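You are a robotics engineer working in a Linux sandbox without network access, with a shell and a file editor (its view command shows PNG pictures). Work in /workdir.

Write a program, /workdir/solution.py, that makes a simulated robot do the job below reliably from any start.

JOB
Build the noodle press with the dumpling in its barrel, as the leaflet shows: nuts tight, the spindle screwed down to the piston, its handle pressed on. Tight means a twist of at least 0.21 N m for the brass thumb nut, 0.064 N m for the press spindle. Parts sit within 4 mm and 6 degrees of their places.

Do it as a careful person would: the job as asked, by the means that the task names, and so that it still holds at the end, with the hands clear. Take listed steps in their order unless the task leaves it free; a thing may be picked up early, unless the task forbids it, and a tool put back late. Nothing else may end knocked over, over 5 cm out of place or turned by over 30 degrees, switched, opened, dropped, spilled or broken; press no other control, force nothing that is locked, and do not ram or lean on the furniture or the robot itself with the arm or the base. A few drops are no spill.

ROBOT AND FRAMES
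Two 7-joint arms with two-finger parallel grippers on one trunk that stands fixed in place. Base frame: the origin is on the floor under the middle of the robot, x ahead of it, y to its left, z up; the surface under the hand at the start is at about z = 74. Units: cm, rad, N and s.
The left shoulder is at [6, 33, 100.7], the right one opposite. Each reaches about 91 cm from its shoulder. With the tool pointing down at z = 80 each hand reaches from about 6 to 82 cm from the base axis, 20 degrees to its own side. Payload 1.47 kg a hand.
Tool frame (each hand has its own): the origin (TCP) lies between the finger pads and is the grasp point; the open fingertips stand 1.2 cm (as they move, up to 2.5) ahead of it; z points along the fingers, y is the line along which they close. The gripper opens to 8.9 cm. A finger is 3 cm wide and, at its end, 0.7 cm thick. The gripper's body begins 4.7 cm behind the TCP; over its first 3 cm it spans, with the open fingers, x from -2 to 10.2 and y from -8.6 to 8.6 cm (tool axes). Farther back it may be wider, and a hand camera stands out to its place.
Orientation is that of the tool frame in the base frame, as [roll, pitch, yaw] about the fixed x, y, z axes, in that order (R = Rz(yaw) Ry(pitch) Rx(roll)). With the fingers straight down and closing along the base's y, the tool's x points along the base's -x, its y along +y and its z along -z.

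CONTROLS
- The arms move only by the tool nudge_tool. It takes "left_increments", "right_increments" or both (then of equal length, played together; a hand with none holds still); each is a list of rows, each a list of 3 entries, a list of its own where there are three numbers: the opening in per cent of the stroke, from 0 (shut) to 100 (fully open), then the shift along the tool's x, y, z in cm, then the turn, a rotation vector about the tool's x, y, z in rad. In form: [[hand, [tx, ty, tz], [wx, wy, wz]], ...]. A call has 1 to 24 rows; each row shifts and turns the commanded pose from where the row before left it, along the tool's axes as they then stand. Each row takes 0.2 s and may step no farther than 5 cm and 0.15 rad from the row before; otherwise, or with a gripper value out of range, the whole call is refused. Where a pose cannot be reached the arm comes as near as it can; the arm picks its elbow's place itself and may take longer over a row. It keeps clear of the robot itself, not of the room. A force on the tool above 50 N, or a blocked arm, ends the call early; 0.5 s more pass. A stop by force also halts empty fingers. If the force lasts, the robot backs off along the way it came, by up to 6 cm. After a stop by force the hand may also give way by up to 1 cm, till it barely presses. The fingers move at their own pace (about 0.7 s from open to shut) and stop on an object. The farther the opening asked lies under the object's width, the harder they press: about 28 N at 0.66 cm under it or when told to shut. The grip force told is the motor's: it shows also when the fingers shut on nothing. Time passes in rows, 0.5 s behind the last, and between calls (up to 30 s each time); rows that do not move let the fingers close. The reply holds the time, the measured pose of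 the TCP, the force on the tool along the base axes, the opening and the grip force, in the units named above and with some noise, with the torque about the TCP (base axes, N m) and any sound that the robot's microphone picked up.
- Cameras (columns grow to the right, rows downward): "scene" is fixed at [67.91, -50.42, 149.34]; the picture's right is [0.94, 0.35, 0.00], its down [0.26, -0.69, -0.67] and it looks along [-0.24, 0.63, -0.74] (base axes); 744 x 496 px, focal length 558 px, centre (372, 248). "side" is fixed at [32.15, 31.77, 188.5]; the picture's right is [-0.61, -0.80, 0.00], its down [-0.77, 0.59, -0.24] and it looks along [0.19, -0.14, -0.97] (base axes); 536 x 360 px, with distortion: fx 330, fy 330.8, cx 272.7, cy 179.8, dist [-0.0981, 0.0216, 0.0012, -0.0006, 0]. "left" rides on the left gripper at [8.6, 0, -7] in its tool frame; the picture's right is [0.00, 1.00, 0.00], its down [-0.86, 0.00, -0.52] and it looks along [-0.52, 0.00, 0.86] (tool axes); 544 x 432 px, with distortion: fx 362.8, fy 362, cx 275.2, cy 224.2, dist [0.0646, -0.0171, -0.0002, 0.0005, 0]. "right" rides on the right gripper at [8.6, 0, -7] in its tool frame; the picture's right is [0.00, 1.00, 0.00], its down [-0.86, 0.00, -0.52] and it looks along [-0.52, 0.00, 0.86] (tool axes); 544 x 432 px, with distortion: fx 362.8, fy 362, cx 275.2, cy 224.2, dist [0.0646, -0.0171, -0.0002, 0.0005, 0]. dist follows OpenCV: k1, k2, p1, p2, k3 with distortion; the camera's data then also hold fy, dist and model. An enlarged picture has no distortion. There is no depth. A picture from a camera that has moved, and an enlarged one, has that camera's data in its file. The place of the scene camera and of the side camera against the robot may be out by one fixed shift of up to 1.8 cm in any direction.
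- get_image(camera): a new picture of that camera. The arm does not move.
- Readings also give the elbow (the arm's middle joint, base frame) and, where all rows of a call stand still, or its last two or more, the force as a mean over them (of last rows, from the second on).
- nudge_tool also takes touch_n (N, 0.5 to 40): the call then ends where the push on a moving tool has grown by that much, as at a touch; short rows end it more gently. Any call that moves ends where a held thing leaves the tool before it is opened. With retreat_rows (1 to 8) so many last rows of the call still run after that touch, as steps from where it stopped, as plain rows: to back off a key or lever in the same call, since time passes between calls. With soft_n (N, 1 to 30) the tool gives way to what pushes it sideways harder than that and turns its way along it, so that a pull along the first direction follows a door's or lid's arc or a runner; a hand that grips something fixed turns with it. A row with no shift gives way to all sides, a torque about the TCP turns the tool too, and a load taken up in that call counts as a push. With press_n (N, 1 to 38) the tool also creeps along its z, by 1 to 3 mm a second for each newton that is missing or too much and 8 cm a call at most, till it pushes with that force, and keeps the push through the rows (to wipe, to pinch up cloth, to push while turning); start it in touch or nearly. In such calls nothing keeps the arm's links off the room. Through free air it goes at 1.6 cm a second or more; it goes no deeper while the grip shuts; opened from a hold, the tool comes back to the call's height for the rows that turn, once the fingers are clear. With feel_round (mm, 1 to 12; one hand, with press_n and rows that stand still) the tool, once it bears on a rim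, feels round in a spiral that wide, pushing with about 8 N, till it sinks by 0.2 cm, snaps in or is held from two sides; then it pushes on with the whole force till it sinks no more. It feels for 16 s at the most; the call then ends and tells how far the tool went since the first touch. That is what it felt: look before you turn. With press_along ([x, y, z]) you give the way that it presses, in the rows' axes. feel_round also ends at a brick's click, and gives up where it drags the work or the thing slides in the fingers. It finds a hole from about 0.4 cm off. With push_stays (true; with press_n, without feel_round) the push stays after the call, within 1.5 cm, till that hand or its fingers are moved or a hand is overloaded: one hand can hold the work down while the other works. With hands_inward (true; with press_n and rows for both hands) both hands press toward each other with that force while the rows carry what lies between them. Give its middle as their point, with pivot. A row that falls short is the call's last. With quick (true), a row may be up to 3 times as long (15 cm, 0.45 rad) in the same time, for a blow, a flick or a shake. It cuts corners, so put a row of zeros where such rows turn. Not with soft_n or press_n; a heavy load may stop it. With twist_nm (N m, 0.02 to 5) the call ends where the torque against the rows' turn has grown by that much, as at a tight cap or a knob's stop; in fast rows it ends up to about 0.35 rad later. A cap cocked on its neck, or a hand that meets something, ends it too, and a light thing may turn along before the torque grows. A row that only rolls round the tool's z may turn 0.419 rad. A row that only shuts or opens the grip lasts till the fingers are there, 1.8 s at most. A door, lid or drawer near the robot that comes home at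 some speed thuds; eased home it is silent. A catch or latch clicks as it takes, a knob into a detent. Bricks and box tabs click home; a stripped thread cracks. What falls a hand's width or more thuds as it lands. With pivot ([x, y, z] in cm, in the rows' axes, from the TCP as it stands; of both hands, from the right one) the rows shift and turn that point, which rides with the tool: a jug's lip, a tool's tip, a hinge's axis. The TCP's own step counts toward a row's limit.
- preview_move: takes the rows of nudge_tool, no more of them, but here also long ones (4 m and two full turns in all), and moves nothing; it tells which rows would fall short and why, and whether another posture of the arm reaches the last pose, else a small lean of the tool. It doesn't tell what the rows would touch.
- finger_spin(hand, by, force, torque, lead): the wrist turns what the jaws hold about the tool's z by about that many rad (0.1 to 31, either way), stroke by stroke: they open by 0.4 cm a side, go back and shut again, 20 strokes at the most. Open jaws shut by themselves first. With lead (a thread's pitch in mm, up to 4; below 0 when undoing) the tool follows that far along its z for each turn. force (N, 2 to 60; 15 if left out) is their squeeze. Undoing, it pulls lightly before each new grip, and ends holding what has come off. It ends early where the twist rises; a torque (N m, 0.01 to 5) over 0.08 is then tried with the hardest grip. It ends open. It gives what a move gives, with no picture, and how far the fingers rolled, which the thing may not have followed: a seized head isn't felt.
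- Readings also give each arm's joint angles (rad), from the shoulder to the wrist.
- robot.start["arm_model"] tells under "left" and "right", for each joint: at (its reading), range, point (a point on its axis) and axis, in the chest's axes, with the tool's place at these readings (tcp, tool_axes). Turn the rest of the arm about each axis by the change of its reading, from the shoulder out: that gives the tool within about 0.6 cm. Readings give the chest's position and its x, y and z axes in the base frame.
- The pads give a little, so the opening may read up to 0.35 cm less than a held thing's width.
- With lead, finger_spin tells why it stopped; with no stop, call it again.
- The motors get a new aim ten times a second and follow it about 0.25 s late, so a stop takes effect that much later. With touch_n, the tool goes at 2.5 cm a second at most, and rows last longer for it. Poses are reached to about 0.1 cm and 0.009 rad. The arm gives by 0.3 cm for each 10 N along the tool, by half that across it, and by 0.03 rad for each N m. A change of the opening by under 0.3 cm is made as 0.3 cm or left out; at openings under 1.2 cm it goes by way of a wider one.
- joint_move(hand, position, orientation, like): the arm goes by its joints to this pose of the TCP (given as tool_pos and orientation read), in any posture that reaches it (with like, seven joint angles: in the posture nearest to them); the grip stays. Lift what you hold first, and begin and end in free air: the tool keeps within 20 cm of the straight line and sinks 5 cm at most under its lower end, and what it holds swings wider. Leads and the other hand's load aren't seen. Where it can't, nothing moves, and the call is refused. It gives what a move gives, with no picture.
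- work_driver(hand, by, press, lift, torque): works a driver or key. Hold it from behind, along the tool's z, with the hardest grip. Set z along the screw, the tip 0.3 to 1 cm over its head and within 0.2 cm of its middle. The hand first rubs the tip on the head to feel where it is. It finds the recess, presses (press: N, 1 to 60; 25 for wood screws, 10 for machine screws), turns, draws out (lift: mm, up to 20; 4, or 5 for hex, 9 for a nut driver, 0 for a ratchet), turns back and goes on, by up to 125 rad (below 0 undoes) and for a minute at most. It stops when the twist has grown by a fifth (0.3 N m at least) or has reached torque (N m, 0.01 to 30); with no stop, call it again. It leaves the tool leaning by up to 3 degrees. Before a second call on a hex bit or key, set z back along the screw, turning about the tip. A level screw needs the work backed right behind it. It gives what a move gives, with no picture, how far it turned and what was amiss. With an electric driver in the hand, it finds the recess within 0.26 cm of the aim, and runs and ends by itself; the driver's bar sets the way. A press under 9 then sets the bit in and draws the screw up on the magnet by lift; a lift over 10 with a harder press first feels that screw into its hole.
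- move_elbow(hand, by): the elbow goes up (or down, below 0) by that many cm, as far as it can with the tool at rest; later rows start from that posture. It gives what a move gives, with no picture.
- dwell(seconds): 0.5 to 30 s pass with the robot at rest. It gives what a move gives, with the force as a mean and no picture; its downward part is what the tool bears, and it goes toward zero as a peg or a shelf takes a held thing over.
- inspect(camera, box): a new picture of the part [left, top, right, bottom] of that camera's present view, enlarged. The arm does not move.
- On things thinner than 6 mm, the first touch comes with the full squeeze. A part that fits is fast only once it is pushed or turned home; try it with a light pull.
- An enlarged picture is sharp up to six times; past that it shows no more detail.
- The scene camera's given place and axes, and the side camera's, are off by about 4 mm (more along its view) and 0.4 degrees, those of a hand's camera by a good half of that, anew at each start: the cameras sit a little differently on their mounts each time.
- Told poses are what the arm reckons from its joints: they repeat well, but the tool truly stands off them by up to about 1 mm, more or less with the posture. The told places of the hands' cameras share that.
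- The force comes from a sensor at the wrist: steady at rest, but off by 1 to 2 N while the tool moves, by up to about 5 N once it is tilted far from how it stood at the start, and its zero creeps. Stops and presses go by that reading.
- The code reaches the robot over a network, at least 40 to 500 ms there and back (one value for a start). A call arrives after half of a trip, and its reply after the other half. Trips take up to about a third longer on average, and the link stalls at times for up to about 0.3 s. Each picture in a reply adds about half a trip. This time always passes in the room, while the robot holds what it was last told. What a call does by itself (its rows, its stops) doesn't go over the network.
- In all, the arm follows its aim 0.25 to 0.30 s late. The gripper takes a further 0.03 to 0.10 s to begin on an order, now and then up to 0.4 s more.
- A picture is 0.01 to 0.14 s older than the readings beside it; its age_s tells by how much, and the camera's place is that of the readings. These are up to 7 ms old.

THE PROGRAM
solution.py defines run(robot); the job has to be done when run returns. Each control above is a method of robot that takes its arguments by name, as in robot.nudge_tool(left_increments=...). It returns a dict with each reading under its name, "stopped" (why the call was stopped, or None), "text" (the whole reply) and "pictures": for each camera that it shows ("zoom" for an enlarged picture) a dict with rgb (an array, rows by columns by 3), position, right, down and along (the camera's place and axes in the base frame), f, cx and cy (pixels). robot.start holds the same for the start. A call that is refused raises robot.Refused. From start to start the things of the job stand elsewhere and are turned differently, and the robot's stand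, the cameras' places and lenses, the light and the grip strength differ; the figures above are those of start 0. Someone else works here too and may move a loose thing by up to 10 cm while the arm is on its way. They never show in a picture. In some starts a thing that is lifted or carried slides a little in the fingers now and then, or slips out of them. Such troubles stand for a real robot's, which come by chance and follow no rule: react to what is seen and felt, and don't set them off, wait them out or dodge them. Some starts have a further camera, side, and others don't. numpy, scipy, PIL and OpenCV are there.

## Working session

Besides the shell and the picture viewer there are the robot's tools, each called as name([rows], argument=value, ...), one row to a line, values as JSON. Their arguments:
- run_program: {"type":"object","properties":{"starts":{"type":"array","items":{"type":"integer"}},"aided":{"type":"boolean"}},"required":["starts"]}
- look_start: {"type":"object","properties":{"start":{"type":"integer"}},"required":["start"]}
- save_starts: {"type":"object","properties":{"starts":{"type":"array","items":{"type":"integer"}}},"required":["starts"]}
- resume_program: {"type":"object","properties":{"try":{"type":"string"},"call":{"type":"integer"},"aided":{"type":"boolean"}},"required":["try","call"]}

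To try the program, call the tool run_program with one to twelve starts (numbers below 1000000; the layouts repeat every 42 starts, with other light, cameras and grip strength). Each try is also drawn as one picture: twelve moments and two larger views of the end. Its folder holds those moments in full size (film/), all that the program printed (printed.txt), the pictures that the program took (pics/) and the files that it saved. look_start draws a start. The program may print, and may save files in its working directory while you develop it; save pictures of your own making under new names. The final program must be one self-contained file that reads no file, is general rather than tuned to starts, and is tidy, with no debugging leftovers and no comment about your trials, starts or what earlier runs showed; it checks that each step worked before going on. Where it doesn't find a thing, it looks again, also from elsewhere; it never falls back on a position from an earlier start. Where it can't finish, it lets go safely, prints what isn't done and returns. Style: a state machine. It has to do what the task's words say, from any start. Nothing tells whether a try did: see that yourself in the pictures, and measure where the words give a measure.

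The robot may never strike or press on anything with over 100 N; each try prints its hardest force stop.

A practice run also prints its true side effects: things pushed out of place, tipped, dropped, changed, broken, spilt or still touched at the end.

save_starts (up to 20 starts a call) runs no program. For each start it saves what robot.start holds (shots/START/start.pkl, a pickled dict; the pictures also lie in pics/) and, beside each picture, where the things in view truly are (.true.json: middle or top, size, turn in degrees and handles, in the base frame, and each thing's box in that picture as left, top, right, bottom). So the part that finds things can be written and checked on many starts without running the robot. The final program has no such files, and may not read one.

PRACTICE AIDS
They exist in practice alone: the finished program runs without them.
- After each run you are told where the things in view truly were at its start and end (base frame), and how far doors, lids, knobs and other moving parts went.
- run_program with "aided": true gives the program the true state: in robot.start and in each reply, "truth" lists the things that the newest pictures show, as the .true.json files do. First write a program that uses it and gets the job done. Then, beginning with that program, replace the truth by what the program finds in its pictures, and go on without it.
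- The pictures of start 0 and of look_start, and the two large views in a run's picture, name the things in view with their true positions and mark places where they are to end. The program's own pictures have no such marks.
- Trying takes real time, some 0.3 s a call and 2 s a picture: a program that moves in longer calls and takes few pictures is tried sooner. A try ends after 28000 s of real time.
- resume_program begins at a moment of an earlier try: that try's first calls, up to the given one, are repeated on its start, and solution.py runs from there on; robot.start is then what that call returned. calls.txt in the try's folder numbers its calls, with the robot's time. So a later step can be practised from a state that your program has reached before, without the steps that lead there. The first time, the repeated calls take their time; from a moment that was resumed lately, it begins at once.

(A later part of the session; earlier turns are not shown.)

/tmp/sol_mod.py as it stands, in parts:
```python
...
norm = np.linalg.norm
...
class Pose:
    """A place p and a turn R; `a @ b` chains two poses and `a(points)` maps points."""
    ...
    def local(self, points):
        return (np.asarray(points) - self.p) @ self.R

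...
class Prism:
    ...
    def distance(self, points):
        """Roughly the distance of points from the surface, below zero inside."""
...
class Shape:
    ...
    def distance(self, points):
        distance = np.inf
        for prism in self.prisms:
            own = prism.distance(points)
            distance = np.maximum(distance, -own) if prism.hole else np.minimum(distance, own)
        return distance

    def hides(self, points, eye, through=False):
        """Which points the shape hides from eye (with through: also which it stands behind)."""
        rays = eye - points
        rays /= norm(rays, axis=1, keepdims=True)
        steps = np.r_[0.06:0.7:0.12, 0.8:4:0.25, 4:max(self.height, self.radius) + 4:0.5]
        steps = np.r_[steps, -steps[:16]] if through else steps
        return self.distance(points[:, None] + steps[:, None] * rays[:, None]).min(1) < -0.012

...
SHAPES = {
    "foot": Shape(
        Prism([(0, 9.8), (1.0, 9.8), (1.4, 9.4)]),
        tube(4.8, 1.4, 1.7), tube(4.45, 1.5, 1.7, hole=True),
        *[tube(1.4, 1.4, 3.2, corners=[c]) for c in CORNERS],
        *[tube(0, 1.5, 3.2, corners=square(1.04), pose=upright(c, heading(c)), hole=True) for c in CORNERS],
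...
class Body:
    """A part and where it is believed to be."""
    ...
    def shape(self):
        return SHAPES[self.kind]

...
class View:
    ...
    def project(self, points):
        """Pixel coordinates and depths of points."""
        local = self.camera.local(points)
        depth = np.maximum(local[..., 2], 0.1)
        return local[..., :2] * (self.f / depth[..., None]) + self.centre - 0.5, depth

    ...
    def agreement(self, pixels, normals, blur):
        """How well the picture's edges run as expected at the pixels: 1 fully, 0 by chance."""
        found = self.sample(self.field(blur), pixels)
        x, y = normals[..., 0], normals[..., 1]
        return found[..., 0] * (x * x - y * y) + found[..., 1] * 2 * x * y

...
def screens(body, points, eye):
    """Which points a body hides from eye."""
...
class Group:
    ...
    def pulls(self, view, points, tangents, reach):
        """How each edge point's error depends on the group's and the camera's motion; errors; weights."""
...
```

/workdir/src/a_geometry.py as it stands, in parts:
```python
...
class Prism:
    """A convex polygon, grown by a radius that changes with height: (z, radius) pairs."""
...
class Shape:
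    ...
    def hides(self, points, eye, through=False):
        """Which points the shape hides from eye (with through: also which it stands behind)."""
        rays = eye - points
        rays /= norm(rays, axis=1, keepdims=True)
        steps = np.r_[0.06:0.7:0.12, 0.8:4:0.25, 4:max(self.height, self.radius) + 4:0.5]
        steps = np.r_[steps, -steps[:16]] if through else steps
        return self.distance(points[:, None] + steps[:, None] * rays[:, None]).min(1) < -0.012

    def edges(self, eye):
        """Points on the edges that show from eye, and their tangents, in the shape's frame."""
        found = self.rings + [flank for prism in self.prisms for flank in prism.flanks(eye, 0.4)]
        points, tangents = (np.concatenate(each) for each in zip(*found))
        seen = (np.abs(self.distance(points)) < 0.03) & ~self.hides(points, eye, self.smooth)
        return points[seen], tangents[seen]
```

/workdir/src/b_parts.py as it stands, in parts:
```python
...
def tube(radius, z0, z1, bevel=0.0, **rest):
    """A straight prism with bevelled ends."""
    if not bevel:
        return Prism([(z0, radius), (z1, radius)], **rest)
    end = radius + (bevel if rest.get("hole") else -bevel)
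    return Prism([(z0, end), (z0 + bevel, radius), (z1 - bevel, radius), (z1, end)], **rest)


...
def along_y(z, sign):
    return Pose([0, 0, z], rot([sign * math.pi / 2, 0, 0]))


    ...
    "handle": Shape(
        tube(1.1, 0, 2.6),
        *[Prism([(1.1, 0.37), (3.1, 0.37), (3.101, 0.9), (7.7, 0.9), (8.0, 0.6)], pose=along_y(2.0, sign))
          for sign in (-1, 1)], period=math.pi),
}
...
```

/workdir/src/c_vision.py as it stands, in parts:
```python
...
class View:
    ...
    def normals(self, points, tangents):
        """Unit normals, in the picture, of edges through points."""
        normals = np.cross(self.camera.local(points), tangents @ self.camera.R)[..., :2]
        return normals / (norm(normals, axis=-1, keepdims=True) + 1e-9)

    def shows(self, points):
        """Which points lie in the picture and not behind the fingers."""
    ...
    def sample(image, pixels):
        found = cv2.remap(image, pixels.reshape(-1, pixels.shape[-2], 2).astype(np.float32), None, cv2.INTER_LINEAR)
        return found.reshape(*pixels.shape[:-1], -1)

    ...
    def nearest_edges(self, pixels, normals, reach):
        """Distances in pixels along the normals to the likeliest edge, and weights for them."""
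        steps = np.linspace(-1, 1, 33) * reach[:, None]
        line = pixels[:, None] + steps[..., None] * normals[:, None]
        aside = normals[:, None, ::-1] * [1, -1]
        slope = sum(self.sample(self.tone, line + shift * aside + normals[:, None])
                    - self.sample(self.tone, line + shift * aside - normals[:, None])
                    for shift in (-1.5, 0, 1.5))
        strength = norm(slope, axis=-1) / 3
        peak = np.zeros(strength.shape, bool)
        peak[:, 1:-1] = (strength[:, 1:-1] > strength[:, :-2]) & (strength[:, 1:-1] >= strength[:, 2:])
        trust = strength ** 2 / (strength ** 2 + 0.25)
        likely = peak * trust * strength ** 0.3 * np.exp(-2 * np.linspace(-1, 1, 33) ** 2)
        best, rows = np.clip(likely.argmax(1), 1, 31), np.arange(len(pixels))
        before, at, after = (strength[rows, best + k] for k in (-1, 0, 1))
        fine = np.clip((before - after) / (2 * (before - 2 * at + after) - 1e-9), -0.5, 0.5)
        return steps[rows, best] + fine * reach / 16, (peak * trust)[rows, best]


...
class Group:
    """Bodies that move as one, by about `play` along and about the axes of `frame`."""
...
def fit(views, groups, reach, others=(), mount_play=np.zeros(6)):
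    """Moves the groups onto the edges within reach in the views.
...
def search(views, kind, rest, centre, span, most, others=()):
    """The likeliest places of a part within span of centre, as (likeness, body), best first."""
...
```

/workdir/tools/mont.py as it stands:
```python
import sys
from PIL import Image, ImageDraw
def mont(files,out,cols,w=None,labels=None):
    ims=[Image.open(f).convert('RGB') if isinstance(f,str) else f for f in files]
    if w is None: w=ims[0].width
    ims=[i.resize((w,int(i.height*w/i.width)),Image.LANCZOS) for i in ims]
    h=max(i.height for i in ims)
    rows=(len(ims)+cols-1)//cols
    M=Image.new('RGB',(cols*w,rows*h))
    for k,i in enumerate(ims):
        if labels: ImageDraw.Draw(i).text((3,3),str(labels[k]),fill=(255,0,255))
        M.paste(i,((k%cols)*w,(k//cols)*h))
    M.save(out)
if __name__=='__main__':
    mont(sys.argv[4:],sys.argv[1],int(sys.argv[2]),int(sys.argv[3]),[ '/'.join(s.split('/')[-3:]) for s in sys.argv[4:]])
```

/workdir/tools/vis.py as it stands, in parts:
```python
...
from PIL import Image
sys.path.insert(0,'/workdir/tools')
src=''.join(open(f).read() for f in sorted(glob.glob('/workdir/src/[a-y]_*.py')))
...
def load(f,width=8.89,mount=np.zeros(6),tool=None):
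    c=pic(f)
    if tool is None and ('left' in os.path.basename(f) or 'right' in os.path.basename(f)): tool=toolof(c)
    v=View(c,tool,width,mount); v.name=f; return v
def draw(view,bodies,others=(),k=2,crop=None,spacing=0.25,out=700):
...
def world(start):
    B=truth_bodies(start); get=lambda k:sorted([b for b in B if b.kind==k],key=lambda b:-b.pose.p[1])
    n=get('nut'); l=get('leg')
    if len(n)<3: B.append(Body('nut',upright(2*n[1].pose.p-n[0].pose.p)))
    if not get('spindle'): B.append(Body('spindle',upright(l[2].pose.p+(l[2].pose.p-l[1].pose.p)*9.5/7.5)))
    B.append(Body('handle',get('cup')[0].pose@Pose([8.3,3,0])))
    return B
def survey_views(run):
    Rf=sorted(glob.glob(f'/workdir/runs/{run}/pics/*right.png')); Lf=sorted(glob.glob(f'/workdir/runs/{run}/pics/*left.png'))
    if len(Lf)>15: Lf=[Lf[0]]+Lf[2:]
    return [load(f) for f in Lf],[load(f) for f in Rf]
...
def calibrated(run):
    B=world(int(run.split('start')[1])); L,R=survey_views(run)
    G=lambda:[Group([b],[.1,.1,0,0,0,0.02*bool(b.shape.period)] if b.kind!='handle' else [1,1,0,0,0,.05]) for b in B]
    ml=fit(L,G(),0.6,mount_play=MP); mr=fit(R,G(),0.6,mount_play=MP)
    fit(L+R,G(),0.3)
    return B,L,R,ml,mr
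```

View /workdir/v/a.png

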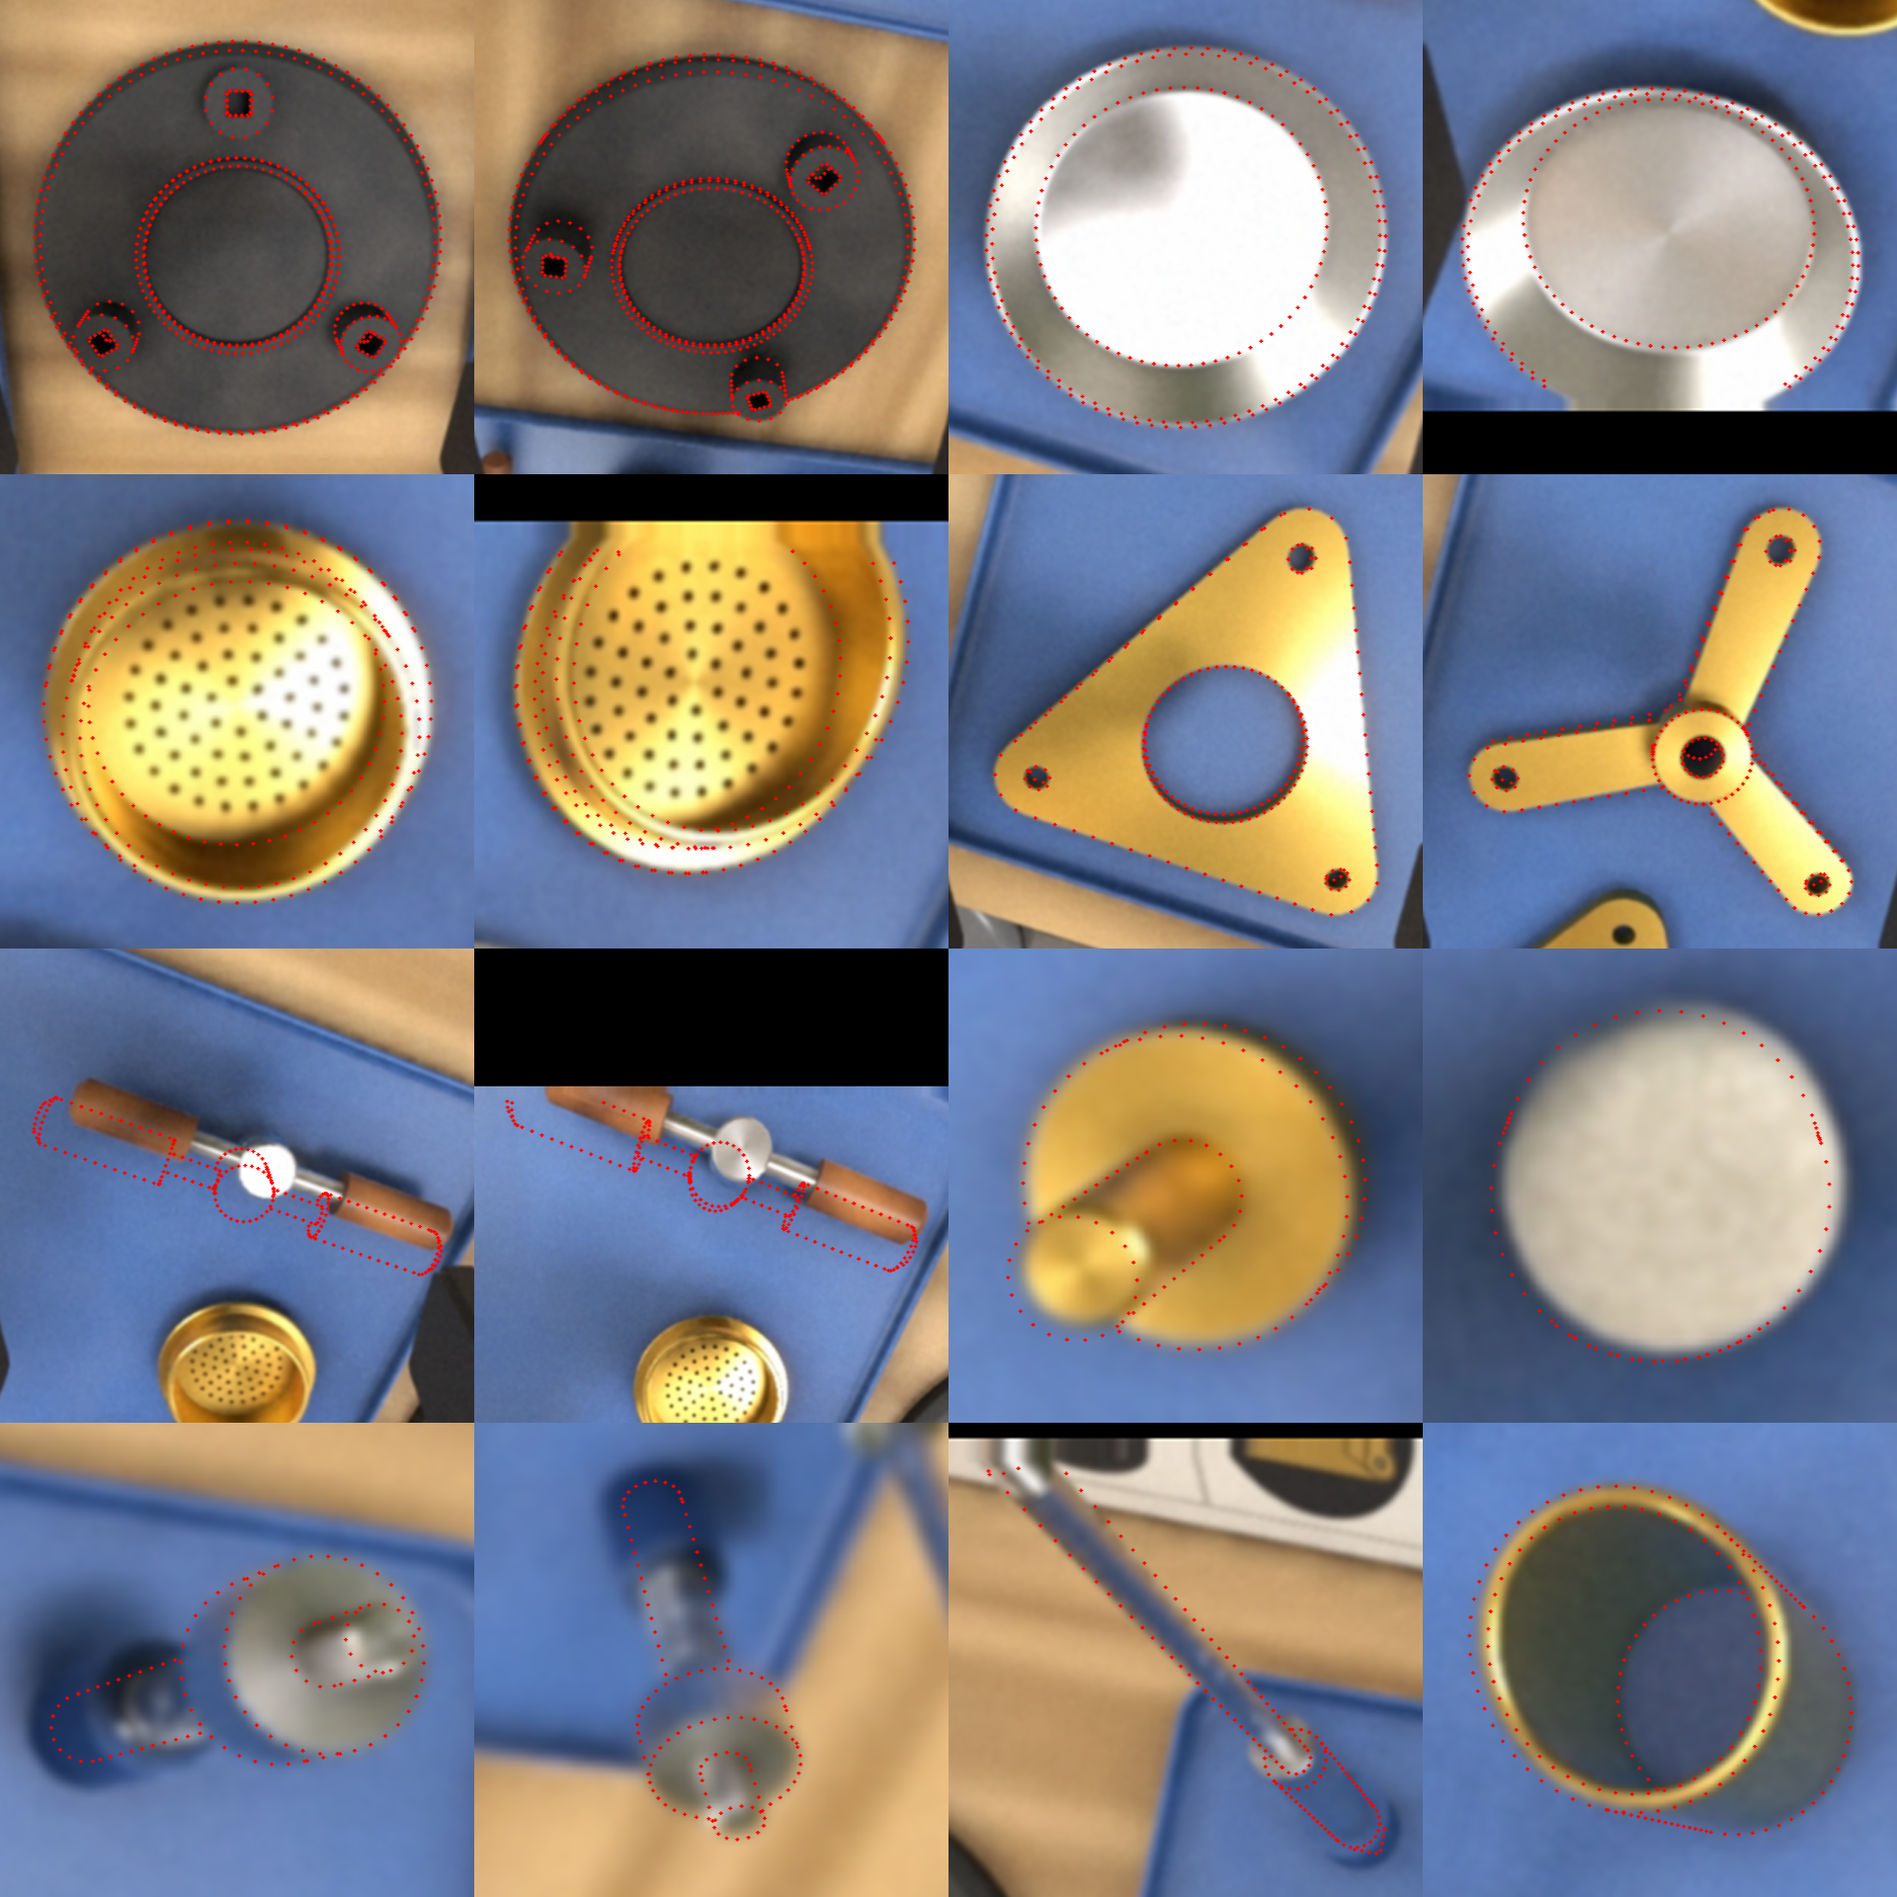

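```bash
cd /workdir && python3 - <<'E'
s=open('src/c_vision.py').read()
a=s.index('        slope = sum(self.sample(self.tone'); b=s.index('        peak = np.zeros(')
s=s[:a]+'''        ahead, behind = (sum(self.sample(self.rgb, line + shift * aside + side * normals[:, None])
                             for shift in (-1.5, 0, 1.5)) / 3 for side in (1, -1))
        strength = norm(ahead - behind, axis=-1) / (2 * np.sqrt(ahead.mean((1, 2)) + 4)[:, None])
'''+s[b:]
open('src/c_vision.py','w').write(s)
v=open('tools/vis.py').read()
v=v.replace("    G=lambda:","    B[-1]=search(L[3:5]+L[9:10],'handle',Pose(),B[-1].pose.p,(4,4),2)[0][1]\n    G=lambda:")
open('tools/vis.py','w').write(v)
E
cat > /tmp/b.py <<'E'
import sys; sys.path.insert(0,'/workdir/tools')
from vis import *
for run in sys.argv[1:]:
    B,L,R,ml,mr=calibrated(run); print(run,ml,mr)
    W=world(int(run.split('start')[1]))
    for v in R+L:
        out=[]
        for b,w in zip(B,W):
            if b.kind in('leg','spindle','handle','sleeve') or not v.shows(b.middle): continue
            c=Body(b.kind,w.pose); O=[o for o in B if o is not b]
            fit([v],[Group([c],[1,1,0,0,0,0.02*bool(b.shape.period)])],0.4,O); d=(c.pose.p-w.pose.p)*10
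            out.append(f'{b.kind[:3]} {d[0]:.1f},{d[1]:.1f}')
        print(os.path.basename(v.name)[:5],json.load(open(v.name.replace('.png','.json'))).get('age_s'),' | '.join(out))
E
python3 /tmp/b.py 027_start14 027_start31
```

```text
027_start14 [ 0.108  0.042 -0.271  0.001 -0.003 -0.006] [-0.185 -0.269  0.275 -0.006  0.001 -0.001]
000_r 0.031 bar 0.5,0.9 | dum 0.3,1.1 | pis 1.9,2.2 | nut 0.3,2.8 | nut 0.2,2.0 | nut -0.1,2.0
002_r 0.028 foo 1.7,4.4 | bar 0.3,1.1 | dum 0.1,1.1 | pis 1.5,1.9 | nut -0.4,2.6 | nut -0.5,2.4 | nut -0.3,1.8
004_r 0.027 bar 0.2,0.6 | dum 0.1,0.9 | pis -0.1,0.6 | nut -1.0,3.0 | nut -1.1,2.4 | nut 0.3,1.7
007_r 0.03 bar 0.8,1.2 | dum 0.2,1.5 | pis -0.6,1.6 | nut -0.5,2.7 | nut -0.2,2.0 | nut 0.3,2.0
009_r 0.024 pis -0.6,1.3
000_l 0.055 foo -0.4,-1.3 | dis 0.0,-0.4 | cup -0.8,-1.2 | nut -0.1,-0.8 | nut -1.3,-0.4
012_l 0.03 foo -0.8,-1.0 | dis -0.2,-0.3 | cup -0.2,-0.7 | nut -0.3,0.0
015_l 0.029 foo 0.1,-1.3 | dis 0.8,-1.5 | pla 0.1,-0.9 | yok -0.1,-0.8 | cup -1.3,-0.8
019_l 0.029 foo -0.1,-1.9 | dis 0.1,-2.8 | pla -0.0,-1.4 | yok -0.3,-1.6 | cup -0.3,-1.6
022_l 0.031 dis -0.6,-1.8 | pla -0.0,-1.0 | yok 0.0,-1.1 | cup -0.0,-1.2
024_l 0.044 dis -0.2,-0.9 | cup 0.6,-0.8
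026_l 0.045 dis -0.1,-1.3 | cup -0.3,-1.1
029_l 0.042 pla -0.1,-0.8
031_l 0.044 pla 0.3,-0.9 | yok -0.0,-1.1
033_l 0.056 cup -0.8,-1.5
036_l 0.049 foo -0.5,-0.9 | cup -0.7,-0.1
038_l 0.056 foo -0.1,-0.8 | dis -0.5,-1.2 | cup -0.3,-0.3
041_l 0.053 foo -0.1,-1.1 | dum -0.7,-1.7 | pis -0.4,-1.8 | nut -0.9,-1.1 | nut 0.1,-1.6 | nut -0.6,-0.9
043_l 0.049 bar -0.6,-1.2 | dum -0.2,-0.9 | pis -0.9,-0.7 | nut -0.2,-1.6 | nut 0.0,-1.5 | nut -1.2,-0.6
045_l 0.051 bar -0.1,-1.0 | dum -0.1,-1.0 | pis 0.1,-0.1 | nut 0.8,-1.0 | nut 0.4,-1.5
027_start31 [-0.582  0.242  0.157 -0.001  0.002 -0.   ] [-0.228 -0.058 -0.087 -0.    -0.004  0.002]
000_r 0.07 bar -1.4,-1.0 | dum -1.2,-1.1 | pis -0.3,-0.1 | nut -1.4,-0.0 | nut -1.2,-0.4 | nut -1.6,-0.6
002_r 0.094 foo -0.3,0.9 | bar -1.3,-0.8 | dum -1.2,-0.9 | pis -0.1,-0.2 | nut -1.8,0.5 | nut -1.9,0.2 | nut -1.8,-0.1
004_r 0.067 bar -0.3,-1.8 | dum -1.0,-1.8 | pis -1.1,-1.9 | nut -2.2,0.5 | nut -1.8,0.2 | nut -1.2,-0.6
007_r 0.087 bar -0.6,-1.2 | dum -1.5,-1.0 | pis -1.9,-0.6 | nut -0.9,-0.1 | nut -0.6,-0.2 | nut -1.7,0.0
009_r 0.071 pis -1.7,-0.5
000_l 0.079 foo -0.5,0.2 | cup 0.0,0.5
013_l 0.073 foo -0.4,-0.3 | dis 0.4,0.6 | cup -0.8,-0.6 | nut -0.5,0.5
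015_l 0.08 foo -0.4,-1.5 | dis 0.4,-0.2 | pla -0.6,-0.2 | yok -0.4,-0.2 | cup -1.5,0.3
019_l 0.064 dis -0.6,-0.9 | pla -0.3,-0.0 | yok 0.1,-0.2 | cup -0.0,0.1
022_l 0.094 dis -0.0,-0.2 | pla -0.5,-0.0 | yok 0.5,-0.3 | cup -0.1,0.2
024_l 0.091 dis -0.8,0.3 | cup 0.4,0.5
026_l 0.074 dis -0.1,0.3 | cup 0.5,0.4
029_l 0.064 pla -0.9,0.0
031_l 0.071 yok 0.0,0.2
033_l 0.078 cup -0.2,0.3
036_l 0.065 foo -0.3,-0.1
038_l 0.078 foo -0.5,0.1 | dis -0.1,-0.1 | cup -0.1,0.9
041_l 0.068 pis -0.2,0.4 | nut -1.2,1.4 | nut 0.2,0.6 | nut -0.5,1.6
043_l 0.065 bar -0.6,0.7 | dum -0.2,1.0 | pis -0.6,1.1 | nut 0.0,0.3 | nut 0.7,0.5 | nut -0.2,1.0
045_l 0.082 bar -2.4,-0.8 | dum -2.1,-0.2 | pis -1.4,0.5 | nut -0.5,-0.4 | nut -1.1,-0.7
```

```bash
cd /workdir && ls runs/00[4-9]*/pics/*zoom*.png runs/01*/pics/*zoom*.png runs/02[0-4]*/pics/*zoom*.png | wc -l; python3 tools/mont.py v/a.png 7 270 $(ls runs/00[4-9]*/pics/*zoom*.png runs/01*/pics/*zoom*.png runs/02[0-4]*/pics/*zoom*.png | head -49)
```

```text
74
```

View /workdir/v/a.png

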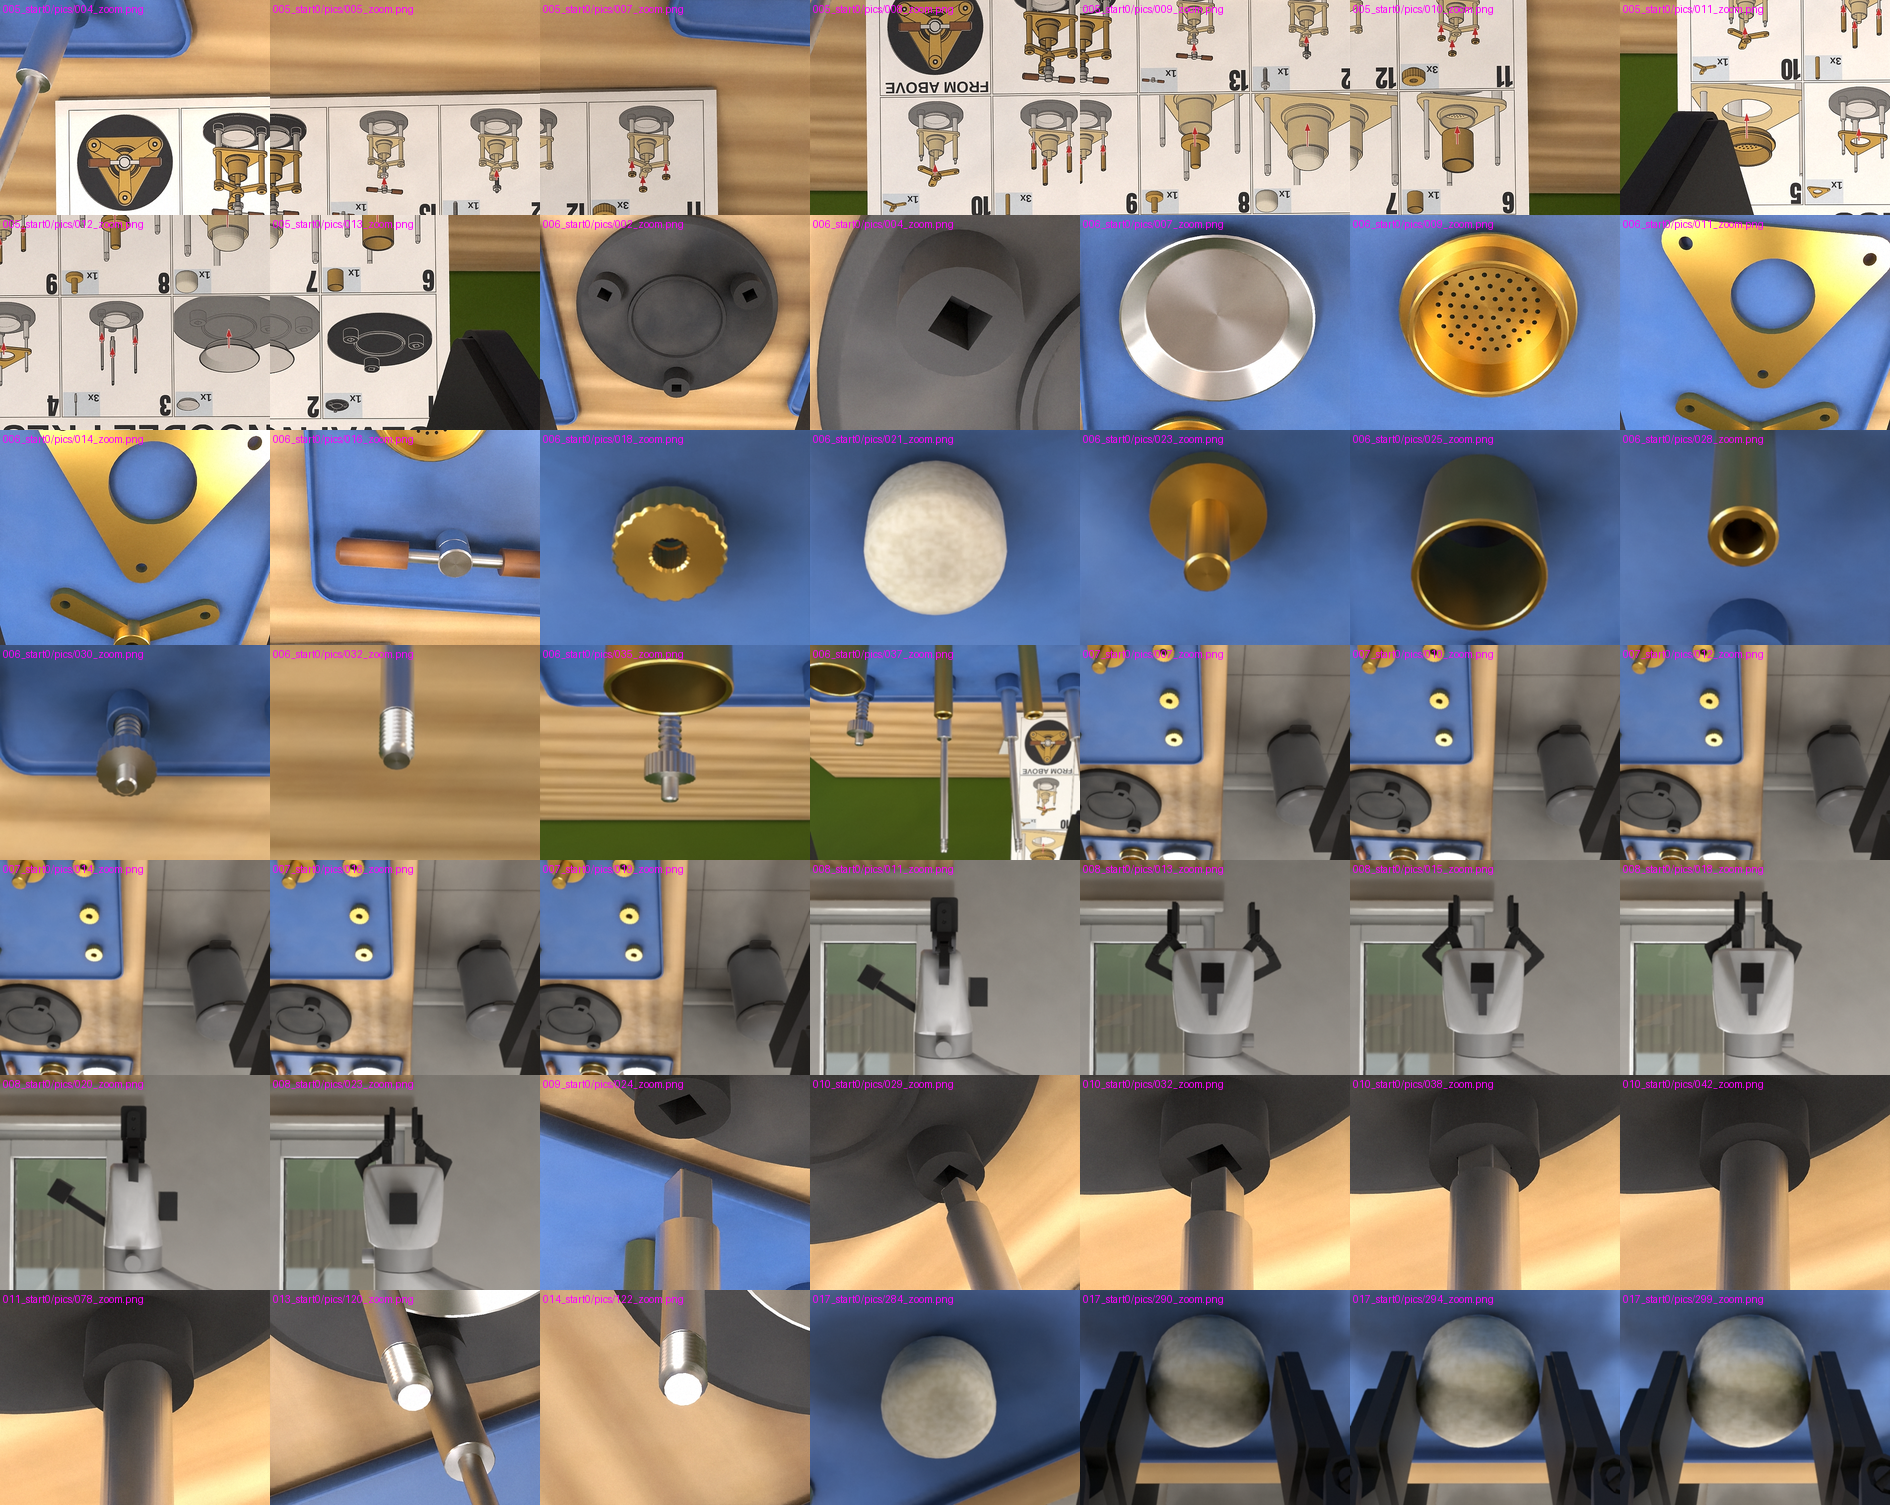

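```bash
cd /workdir && cat > tools/rings.py <<'E'
import sys; sys.path.insert(0,'/workdir/tools')
from vis import *
def ringstats(items,kind,reach=0.2):
    sh=SHAPES[kind]; k=0
    for pi,pr in enumerate(sh.prisms):
        for z,r in zip(pr.z,pr.r):
            P0,T0=sh.rings[k]; k+=1; A=[];E=[];Wt=[];S_=[]
            for v,b,O in items:
                if not len(P0): break
                eye=b.pose.local(v.camera.p)
                s=(np.abs(sh.distance(P0))<0.03)&~sh.hides(P0,eye,sh.smooth)
                P=b.pose(P0[s]);T=T0[s]@b.pose.R.T
                if not len(P): continue
                s=v.shows(P)
                for o in O:
                    if o is not b and s.any(): s[s]=~screens(o,P[s],v.camera.p)
                P,T=P[s],T[s]
                if len(P)<3: continue
                g=Group([b],[1]*6,Pose()); own,_,e,w=g.pulls(v,P,T,reach); ax=(b.pose.R@pr.pose.R)[:,2]
                A.append(np.c_[(own[:,:3]*np.cross(T,ax)).sum(1),own[:,:3]@ax]);E.append(e);Wt.append(w)
                px,d=v.project(P); S_+=list(v.agreement(px,v.normals(P,T),1.0))
            if not A: continue
            A,E,Wt=map(np.concatenate,(A,E,Wt)); x=np.zeros(2)
            for sc in(.2,.1,.05,.04,.04):
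                w=Wt/(1+((E-A@x)/sc)**2)**2; x=np.linalg.solve(A.T*w@A+np.eye(2)*1.0,A.T@(w*E))
            print(f'{kind} p{pi}{"h" if pr.hole else ""} z{z:.2f} r{r:.2f} n{len(E)} agree{np.mean(S_):.2f} dr{x[0]:+.3f} dz{x[1]:+.3f} mad{np.median(abs(E-A@x)):.3f}')
if __name__=='__main__':
    items={k:[] for k in SHAPES}
    for run in ['027_start14','027_start31','027_start25','027_start3','026_start4']:
        B,L,R,ml,mr=calibrated(run)
        for V in (L,R):
            C=[Body(b.kind,b.pose) for b in B]
            fit(V,[Group([b],[.3,.3,0,0,0,0.02*bool(b.shape.period)]) for b in C],0.3)
            for v in V:
                for b in C:
                    if v.shows(b.middle) and norm(b.middle-v.camera.p)<42: items[b.kind].append((v,b,C))
    for k in SHAPES: ringstats(items[k],k)
E
python3 tools/rings.py
```

```text
Traceback (most recent call last):
  File "/workdir/tools/rings.py", line 30, in <module>
    B,L,R,ml,mr=calibrated(run)
                ~~~~~~~~~~^^^^^
  File "/workdir/tools/vis.py", line 59, in calibrated
    B[-1]=search(L[3:5]+L[9:10],'handle',Pose(),B[-1].pose.p,(4,4),2)[0][1]
          ~~~~~~~~~~~~~~~~~~~~~~~~~~~~~~~~~~~~~~~~~~~~~~~~~~~~~~~~~~~^^^
IndexError: list index out of range
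```

```bash
cd /workdir && cat > /tmp/h.py <<'E'
import sys; sys.path.insert(0,'/workdir/tools')
from vis import *
ims=[]
for run in ['027_start14','027_start31','027_start25','027_start3','026_start4']:
    B=world(int(run.split('start')[1])); L,R=survey_views(run)
    r=search(L[3:5]+L[9:10],'handle',Pose(),B[-1].pose.p,(8,8),3)
    print(run,[(round(s,2),b.pose.p-B[-1].pose.p,round(b.pose.yaw,2)) for s,b in r])
    b=r[0][1] if r else B[-1]
    ims+=[draw(L[i],[b],crop=1,out=380) for i in (3,9)]
mont(ims,'v/a.png',5)
E
python3 /tmp/h.py
```

```text
027_start14 [(0.37, array([ 1.224, -0.593,  0.   ]), 0.0)]
027_start31 [(0.43, array([ 1.587, -0.117,  0.   ]), 0.04)]
027_start25 [(0.42, array([ 1.239, -0.517,  0.   ]), 0.04)]
027_start3 [(0.42, array([ 1.327, -0.767,  0.   ]), -0.03)]
026_start4 []
```

View /workdir/v/a.png

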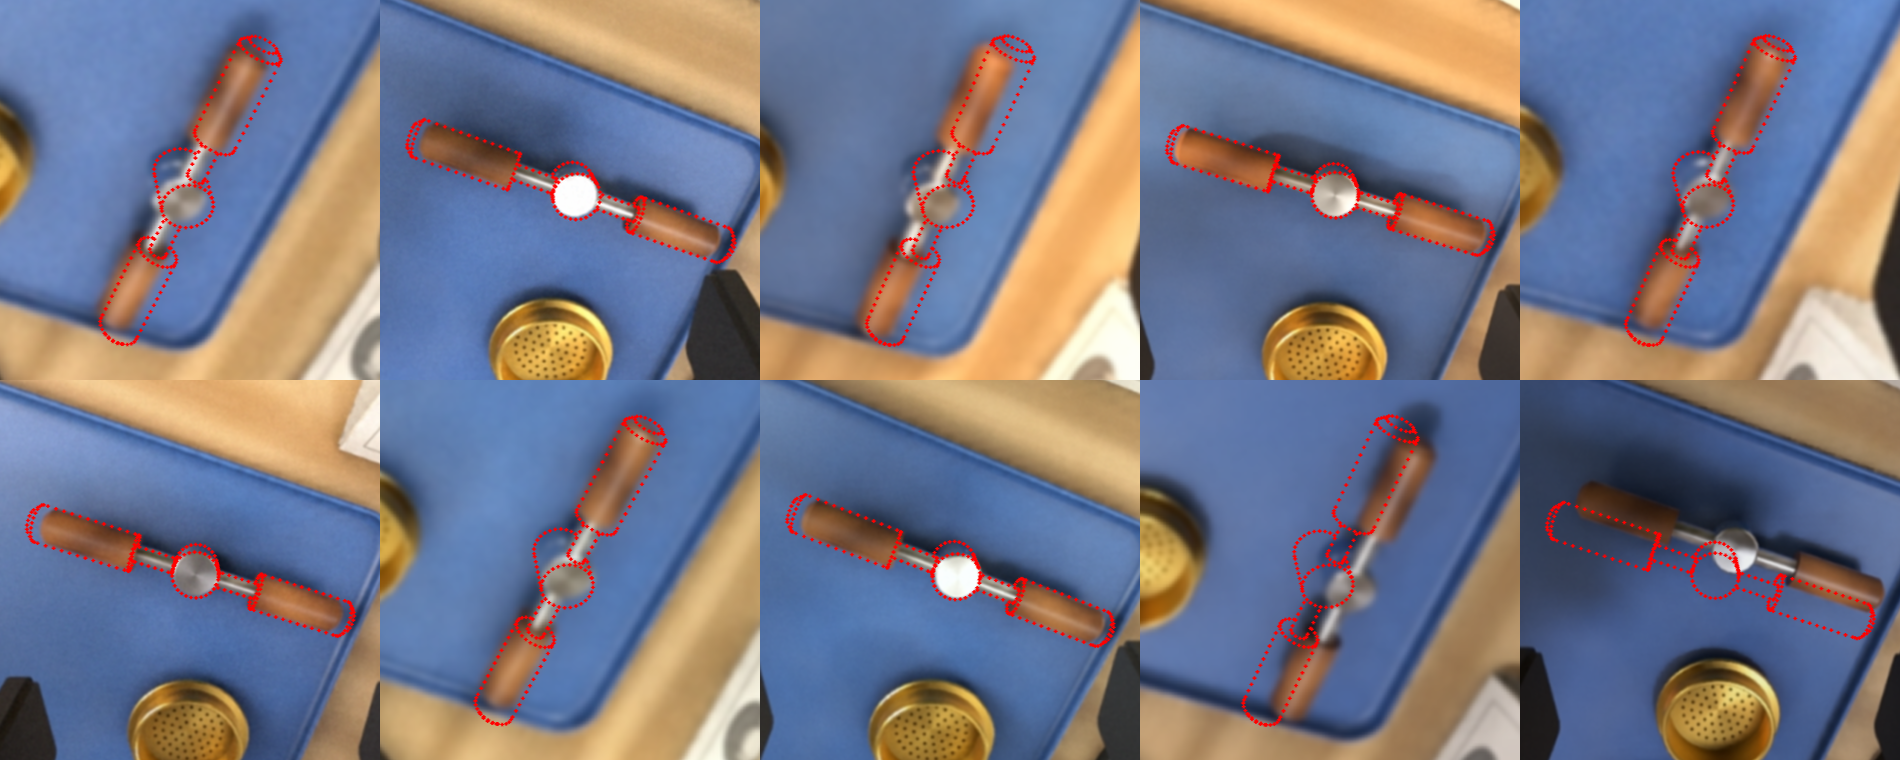

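```bash
cd /workdir && python3 - <<'E'
p=open('src/b_parts.py').read()
p=p.replace("Prism([(1.1, 0.37), (3.1, 0.37), (3.101, 0.9), (7.7, 0.9), (8.0, 0.6)], pose=along_y(2.0, sign))\n          for sign in (-1, 1)]","tube(radius, start, end, pose=along_y(1.75, sign))\n          for sign in (-1, 1) for radius, start, end in ((0.37, 0.5, 3.1), (0.8, 3.0, 7.5))]").replace("tube(1.1, 0, 2.6)","tube(1.05, 0, 2.5)")
open('src/b_parts.py','w').write(p)
g=open('src/a_geometry.py').read()
g=g.replace("""        seen = (np.abs(self.distance(points)) < 0.03) & ~self.hides(points, eye, self.smooth)
""","""        rays = eye - points
        seen = np.abs((rays * tangents).sum(1)) < 0.9 * norm(rays, axis=1) + (np.abs(tangents[:, 2]) > 0.9) * 99
        seen &= (np.abs(self.distance(points)) < 0.03) & ~self.hides(points, eye, self.smooth)
""")
open('src/a_geometry.py','w').write(g)
E
python3 tools/rings.py
```

```text
foot p0 z0.00 r9.80 n472 agree0.96 dr-0.007 dz+0.074 mad0.017
foot p0 z1.00 r9.80 n1763 agree0.95 dr-0.025 dz-0.031 mad0.027
foot p0 z1.40 r9.40 n1725 agree0.66 dr-0.050 dz+0.187 mad0.107
foot p1 z1.40 r4.80 n641 agree0.85 dr+0.046 dz+0.030 mad0.025
foot p1 z1.70 r4.80 n1392 agree0.53 dr-0.096 dz+0.014 mad0.044
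foot p2h z1.50 r4.45 n852 agree0.83 dr-0.035 dz+0.146 mad0.015
foot p2h z1.70 r4.45 n1339 agree0.77 dr-0.034 dz-0.053 mad0.021
foot p3 z1.40 r1.40 n88 agree0.60 dr-0.016 dz-0.042 mad0.030
foot p3 z3.20 r1.40 n256 agree0.67 dr-0.009 dz-0.050 mad0.023
foot p4 z1.40 r1.40 n127 agree0.63 dr-0.011 dz-0.014 mad0.025
foot p4 z3.20 r1.40 n224 agree0.63 dr-0.008 dz-0.008 mad0.023
foot p5 z1.40 r1.40 n246 agree0.72 dr-0.009 dz-0.021 mad0.023
foot p5 z3.20 r1.40 n480 agree0.52 dr+0.003 dz-0.007 mad0.027
foot p6h z1.50 r0.00 n105 agree0.71 dr+0.008 dz+0.013 mad0.021
foot p6h z3.20 r0.00 n256 agree0.73 dr-0.017 dz-0.013 mad0.021
foot p7h z1.50 r0.00 n49 agree0.03 dr-0.070 dz-0.043 mad0.054
foot p7h z3.20 r0.00 n256 agree0.74 dr-0.027 dz+0.004 mad0.016
foot p8h z1.50 r0.00 n96 agree0.06 dr-0.022 dz-0.052 mad0.042
foot p8h z3.20 r0.00 n320 agree0.76 dr-0.024 dz-0.009 mad0.017
dish p0 z0.00 r4.20 n30 agree0.86 dr+0.014 dz-0.008 mad0.174
dish p0 z1.70 r5.20 n933 agree0.95 dr+0.020 dz-0.032 mad0.020
dish p1h z0.20 r4.05 n960 agree0.82 dr-0.053 dz+0.152 mad0.049
dish p1h z1.70 r5.05 n933 agree0.89 dr+0.004 dz+0.046 mad0.037
leg p0 z0.00 r0.00 n336 agree0.33 dr-0.010 dz+0.008 mad0.109
leg p1 z1.70 r0.80 n553 agree0.39 dr+0.039 dz+0.004 mad0.048
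leg p1 z7.65 r0.80 n849 agree0.57 dr+0.041 dz+0.013 mad0.039
leg p1 z7.65 r0.40 n329 agree0.08 dr-0.027 dz+0.038 mad0.066
leg p1 z19.80 r0.40 n263 agree0.31 dr-0.029 dz+0.065 mad0.034
leg p1 z19.90 r0.30 n190 agree0.34 dr+0.049 dz+0.017 mad0.030
plate p0 z0.00 r1.60 n276 agree0.97 dr+0.002 dz+0.032 mad0.023
plate p0 z0.80 r1.60 n759 agree0.98 dr+0.014 dz-0.008 mad0.014
plate p1h z0.00 r3.05 n482 agree0.95 dr+0.058 dz-0.049 mad0.054
plate p1h z0.80 r3.05 n791 agree0.98 dr+0.026 dz-0.013 mad0.016
plate p2h z0.00 r0.47 n60 agree0.53 dr+0.017 dz+0.001 mad0.051
plate p2h z0.80 r0.47 n120 agree0.90 dr-0.033 dz-0.005 mad0.018
plate p3h z0.00 r0.47 n37 agree0.38 dr+0.019 dz-0.001 mad0.087
plate p3h z0.80 r0.47 n88 agree0.90 dr-0.034 dz-0.008 mad0.022
plate p4h z0.00 r0.47 n43 agree0.11 dr+0.047 dz-0.001 mad0.076
plate p4h z0.80 r0.47 n99 agree0.89 dr-0.044 dz+0.000 mad0.018
cup p0 z0.00 r3.00 n325 agree0.69 dr-0.052 dz+0.030 mad0.070
cup p0 z0.80 r3.50 n644 agree0.95 dr-0.021 dz+0.127 mad0.034
cup p0 z1.00 r3.50 n1035 agree0.96 dr-0.008 dz-0.028 mad0.029
cup p0 z1.00 r3.03 n559 agree0.73 dr-0.006 dz+0.113 mad0.029
cup p0 z2.40 r3.03 n1151 agree0.89 dr-0.019 dz-0.026 mad0.045
cup p1h z0.50 r2.73 n571 agree0.74 dr+0.010 dz-0.080 mad0.048
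cup p1h z2.40 r2.73 n1078 agree0.79 dr+0.031 dz-0.049 mad0.047
barrel p0 z0.00 r2.70 n389 agree0.80 dr-0.019 dz+0.039 mad0.024
barrel p0 z6.20 r2.70 n833 agree0.94 dr-0.015 dz-0.024 mad0.030
barrel p1h z0.00 r2.38 n365 agree0.72 dr-0.005 dz+0.057 mad0.027
barrel p1h z6.20 r2.38 n801 agree0.95 dr+0.007 dz-0.052 mad0.026
dumpling p0 z0.40 r2.00 n162 agree0.86 dr-0.023 dz+0.041 mad0.035
dumpling p0 z0.80 r2.10 n314 agree0.86 dr-0.008 dz+0.014 mad0.021
dumpling p0 z2.60 r2.10 n307 agree0.97 dr-0.003 dz+0.002 mad0.015
dumpling p0 z3.00 r2.00 n302 agree0.96 dr+0.006 dz-0.040 mad0.017
piston p0 z0.00 r2.30 n867 agree0.91 dr-0.075 dz+0.027 mad0.069
piston p0 z1.00 r2.30 n1671 agree0.94 dr-0.004 dz+0.189 mad0.029
piston p0 z1.00 r0.80 n452 agree0.57 dr-0.033 dz+0.114 mad0.050
piston p0 z5.20 r0.80 n799 agree0.57 dr-0.007 dz-0.049 mad0.047
sleeve p0 z0.00 r0.80 n958 agree0.71 dr-0.019 dz+0.069 mad0.028
sleeve p0 z9.50 r0.80 n1747 agree0.80 dr-0.011 dz-0.028 mad0.028
sleeve p1h z0.00 r0.44 n3 agree0.41 dr-0.012 dz-0.001 mad0.030
sleeve p1h z9.50 r0.44 n1043 agree0.75 dr+0.001 dz-0.027 mad0.028
yoke p0 z0.00 r1.30 n174 agree0.92 dr-0.102 dz+0.022 mad0.065
yoke p0 z0.80 r1.30 n440 agree0.93 dr-0.047 dz+0.010 mad0.046
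yoke p1 z0.00 r1.30 n164 agree0.93 dr-0.116 dz+0.027 mad0.075
yoke p1 z0.80 r1.30 n360 agree0.94 dr-0.035 dz+0.007 mad0.049
yoke p2 z0.00 r1.30 n220 agree0.92 dr-0.057 dz+0.022 mad0.091
yoke p2 z0.80 r1.30 n469 agree0.94 dr-0.038 dz+0.040 mad0.046
yoke p3 z0.00 r1.70 n27 agree0.86 dr-0.059 dz+0.001 mad0.091
yoke p3 z2.00 r1.70 n600 agree0.59 dr-0.040 dz-0.079 mad0.045
yoke p4h z0.00 r0.70 n120 agree0.37 dr+0.051 dz-0.000 mad0.116
yoke p4h z2.00 r0.70 n285 agree0.88 dr+0.010 dz-0.093 mad0.028
yoke p5h z0.00 r0.47 n60 agree0.50 dr+0.032 dz+0.012 mad0.075
yoke p5h z0.80 r0.47 n120 agree0.83 dr-0.038 dz+0.003 mad0.021
yoke p6h z0.00 r0.47 n54 agree0.34 dr+0.036 dz+0.011 mad0.079
yoke p6h z0.80 r0.47 n120 agree0.86 dr-0.043 dz-0.002 mad0.022
yoke p7h z0.00 r0.47 n73 agree0.36 dr-0.035 dz+0.036 mad0.050
yoke p7h z0.80 r0.47 n135 agree0.85 dr-0.053 dz+0.003 mad0.018
nut p0 z0.00 r1.38 n1306 agree0.77 dr-0.070 dz-0.095 mad0.148
nut p0 z1.40 r1.38 n2548 agree0.92 dr-0.041 dz-0.037 mad0.037
nut p1h z0.00 r0.42 n234 agree-0.08 dr+0.028 dz-0.022 mad0.168
nut p1h z1.40 r0.42 n904 agree0.74 dr-0.022 dz-0.028 mad0.036
spindle p0 z0.00 r0.65 n100 agree0.06 dr-0.035 dz+0.003 mad0.142
spindle p0 z6.05 r1.47 n189 agree0.46 dr-0.011 dz+0.001 mad0.026
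spindle p0 z7.25 r1.47 n360 agree0.84 dr-0.010 dz+0.009 mad0.016
spindle p0 z7.25 r0.48 n80 agree0.17 dr-0.010 dz+0.011 mad0.054
spindle p0 z8.50 r0.48 n140 agree0.17 dr+0.055 dz+0.012 mad0.029
handle p0 z0.00 r1.05 n159 agree0.45 dr+0.027 dz+0.004 mad0.042
handle p0 z2.50 r1.05 n345 agree0.76 dr+0.017 dz-0.052 mad0.033
handle p2 z3.00 r0.80 n241 agree0.24 dr+0.013 dz+0.030 mad0.041
handle p2 z7.50 r0.80 n154 agree0.64 dr-0.056 dz+0.001 mad0.042
handle p4 z3.00 r0.80 n209 agree0.32 dr+0.036 dz+0.013 mad0.043
handle p4 z7.50 r0.80 n166 agree0.56 dr-0.045 dz-0.013 mad0.055
```

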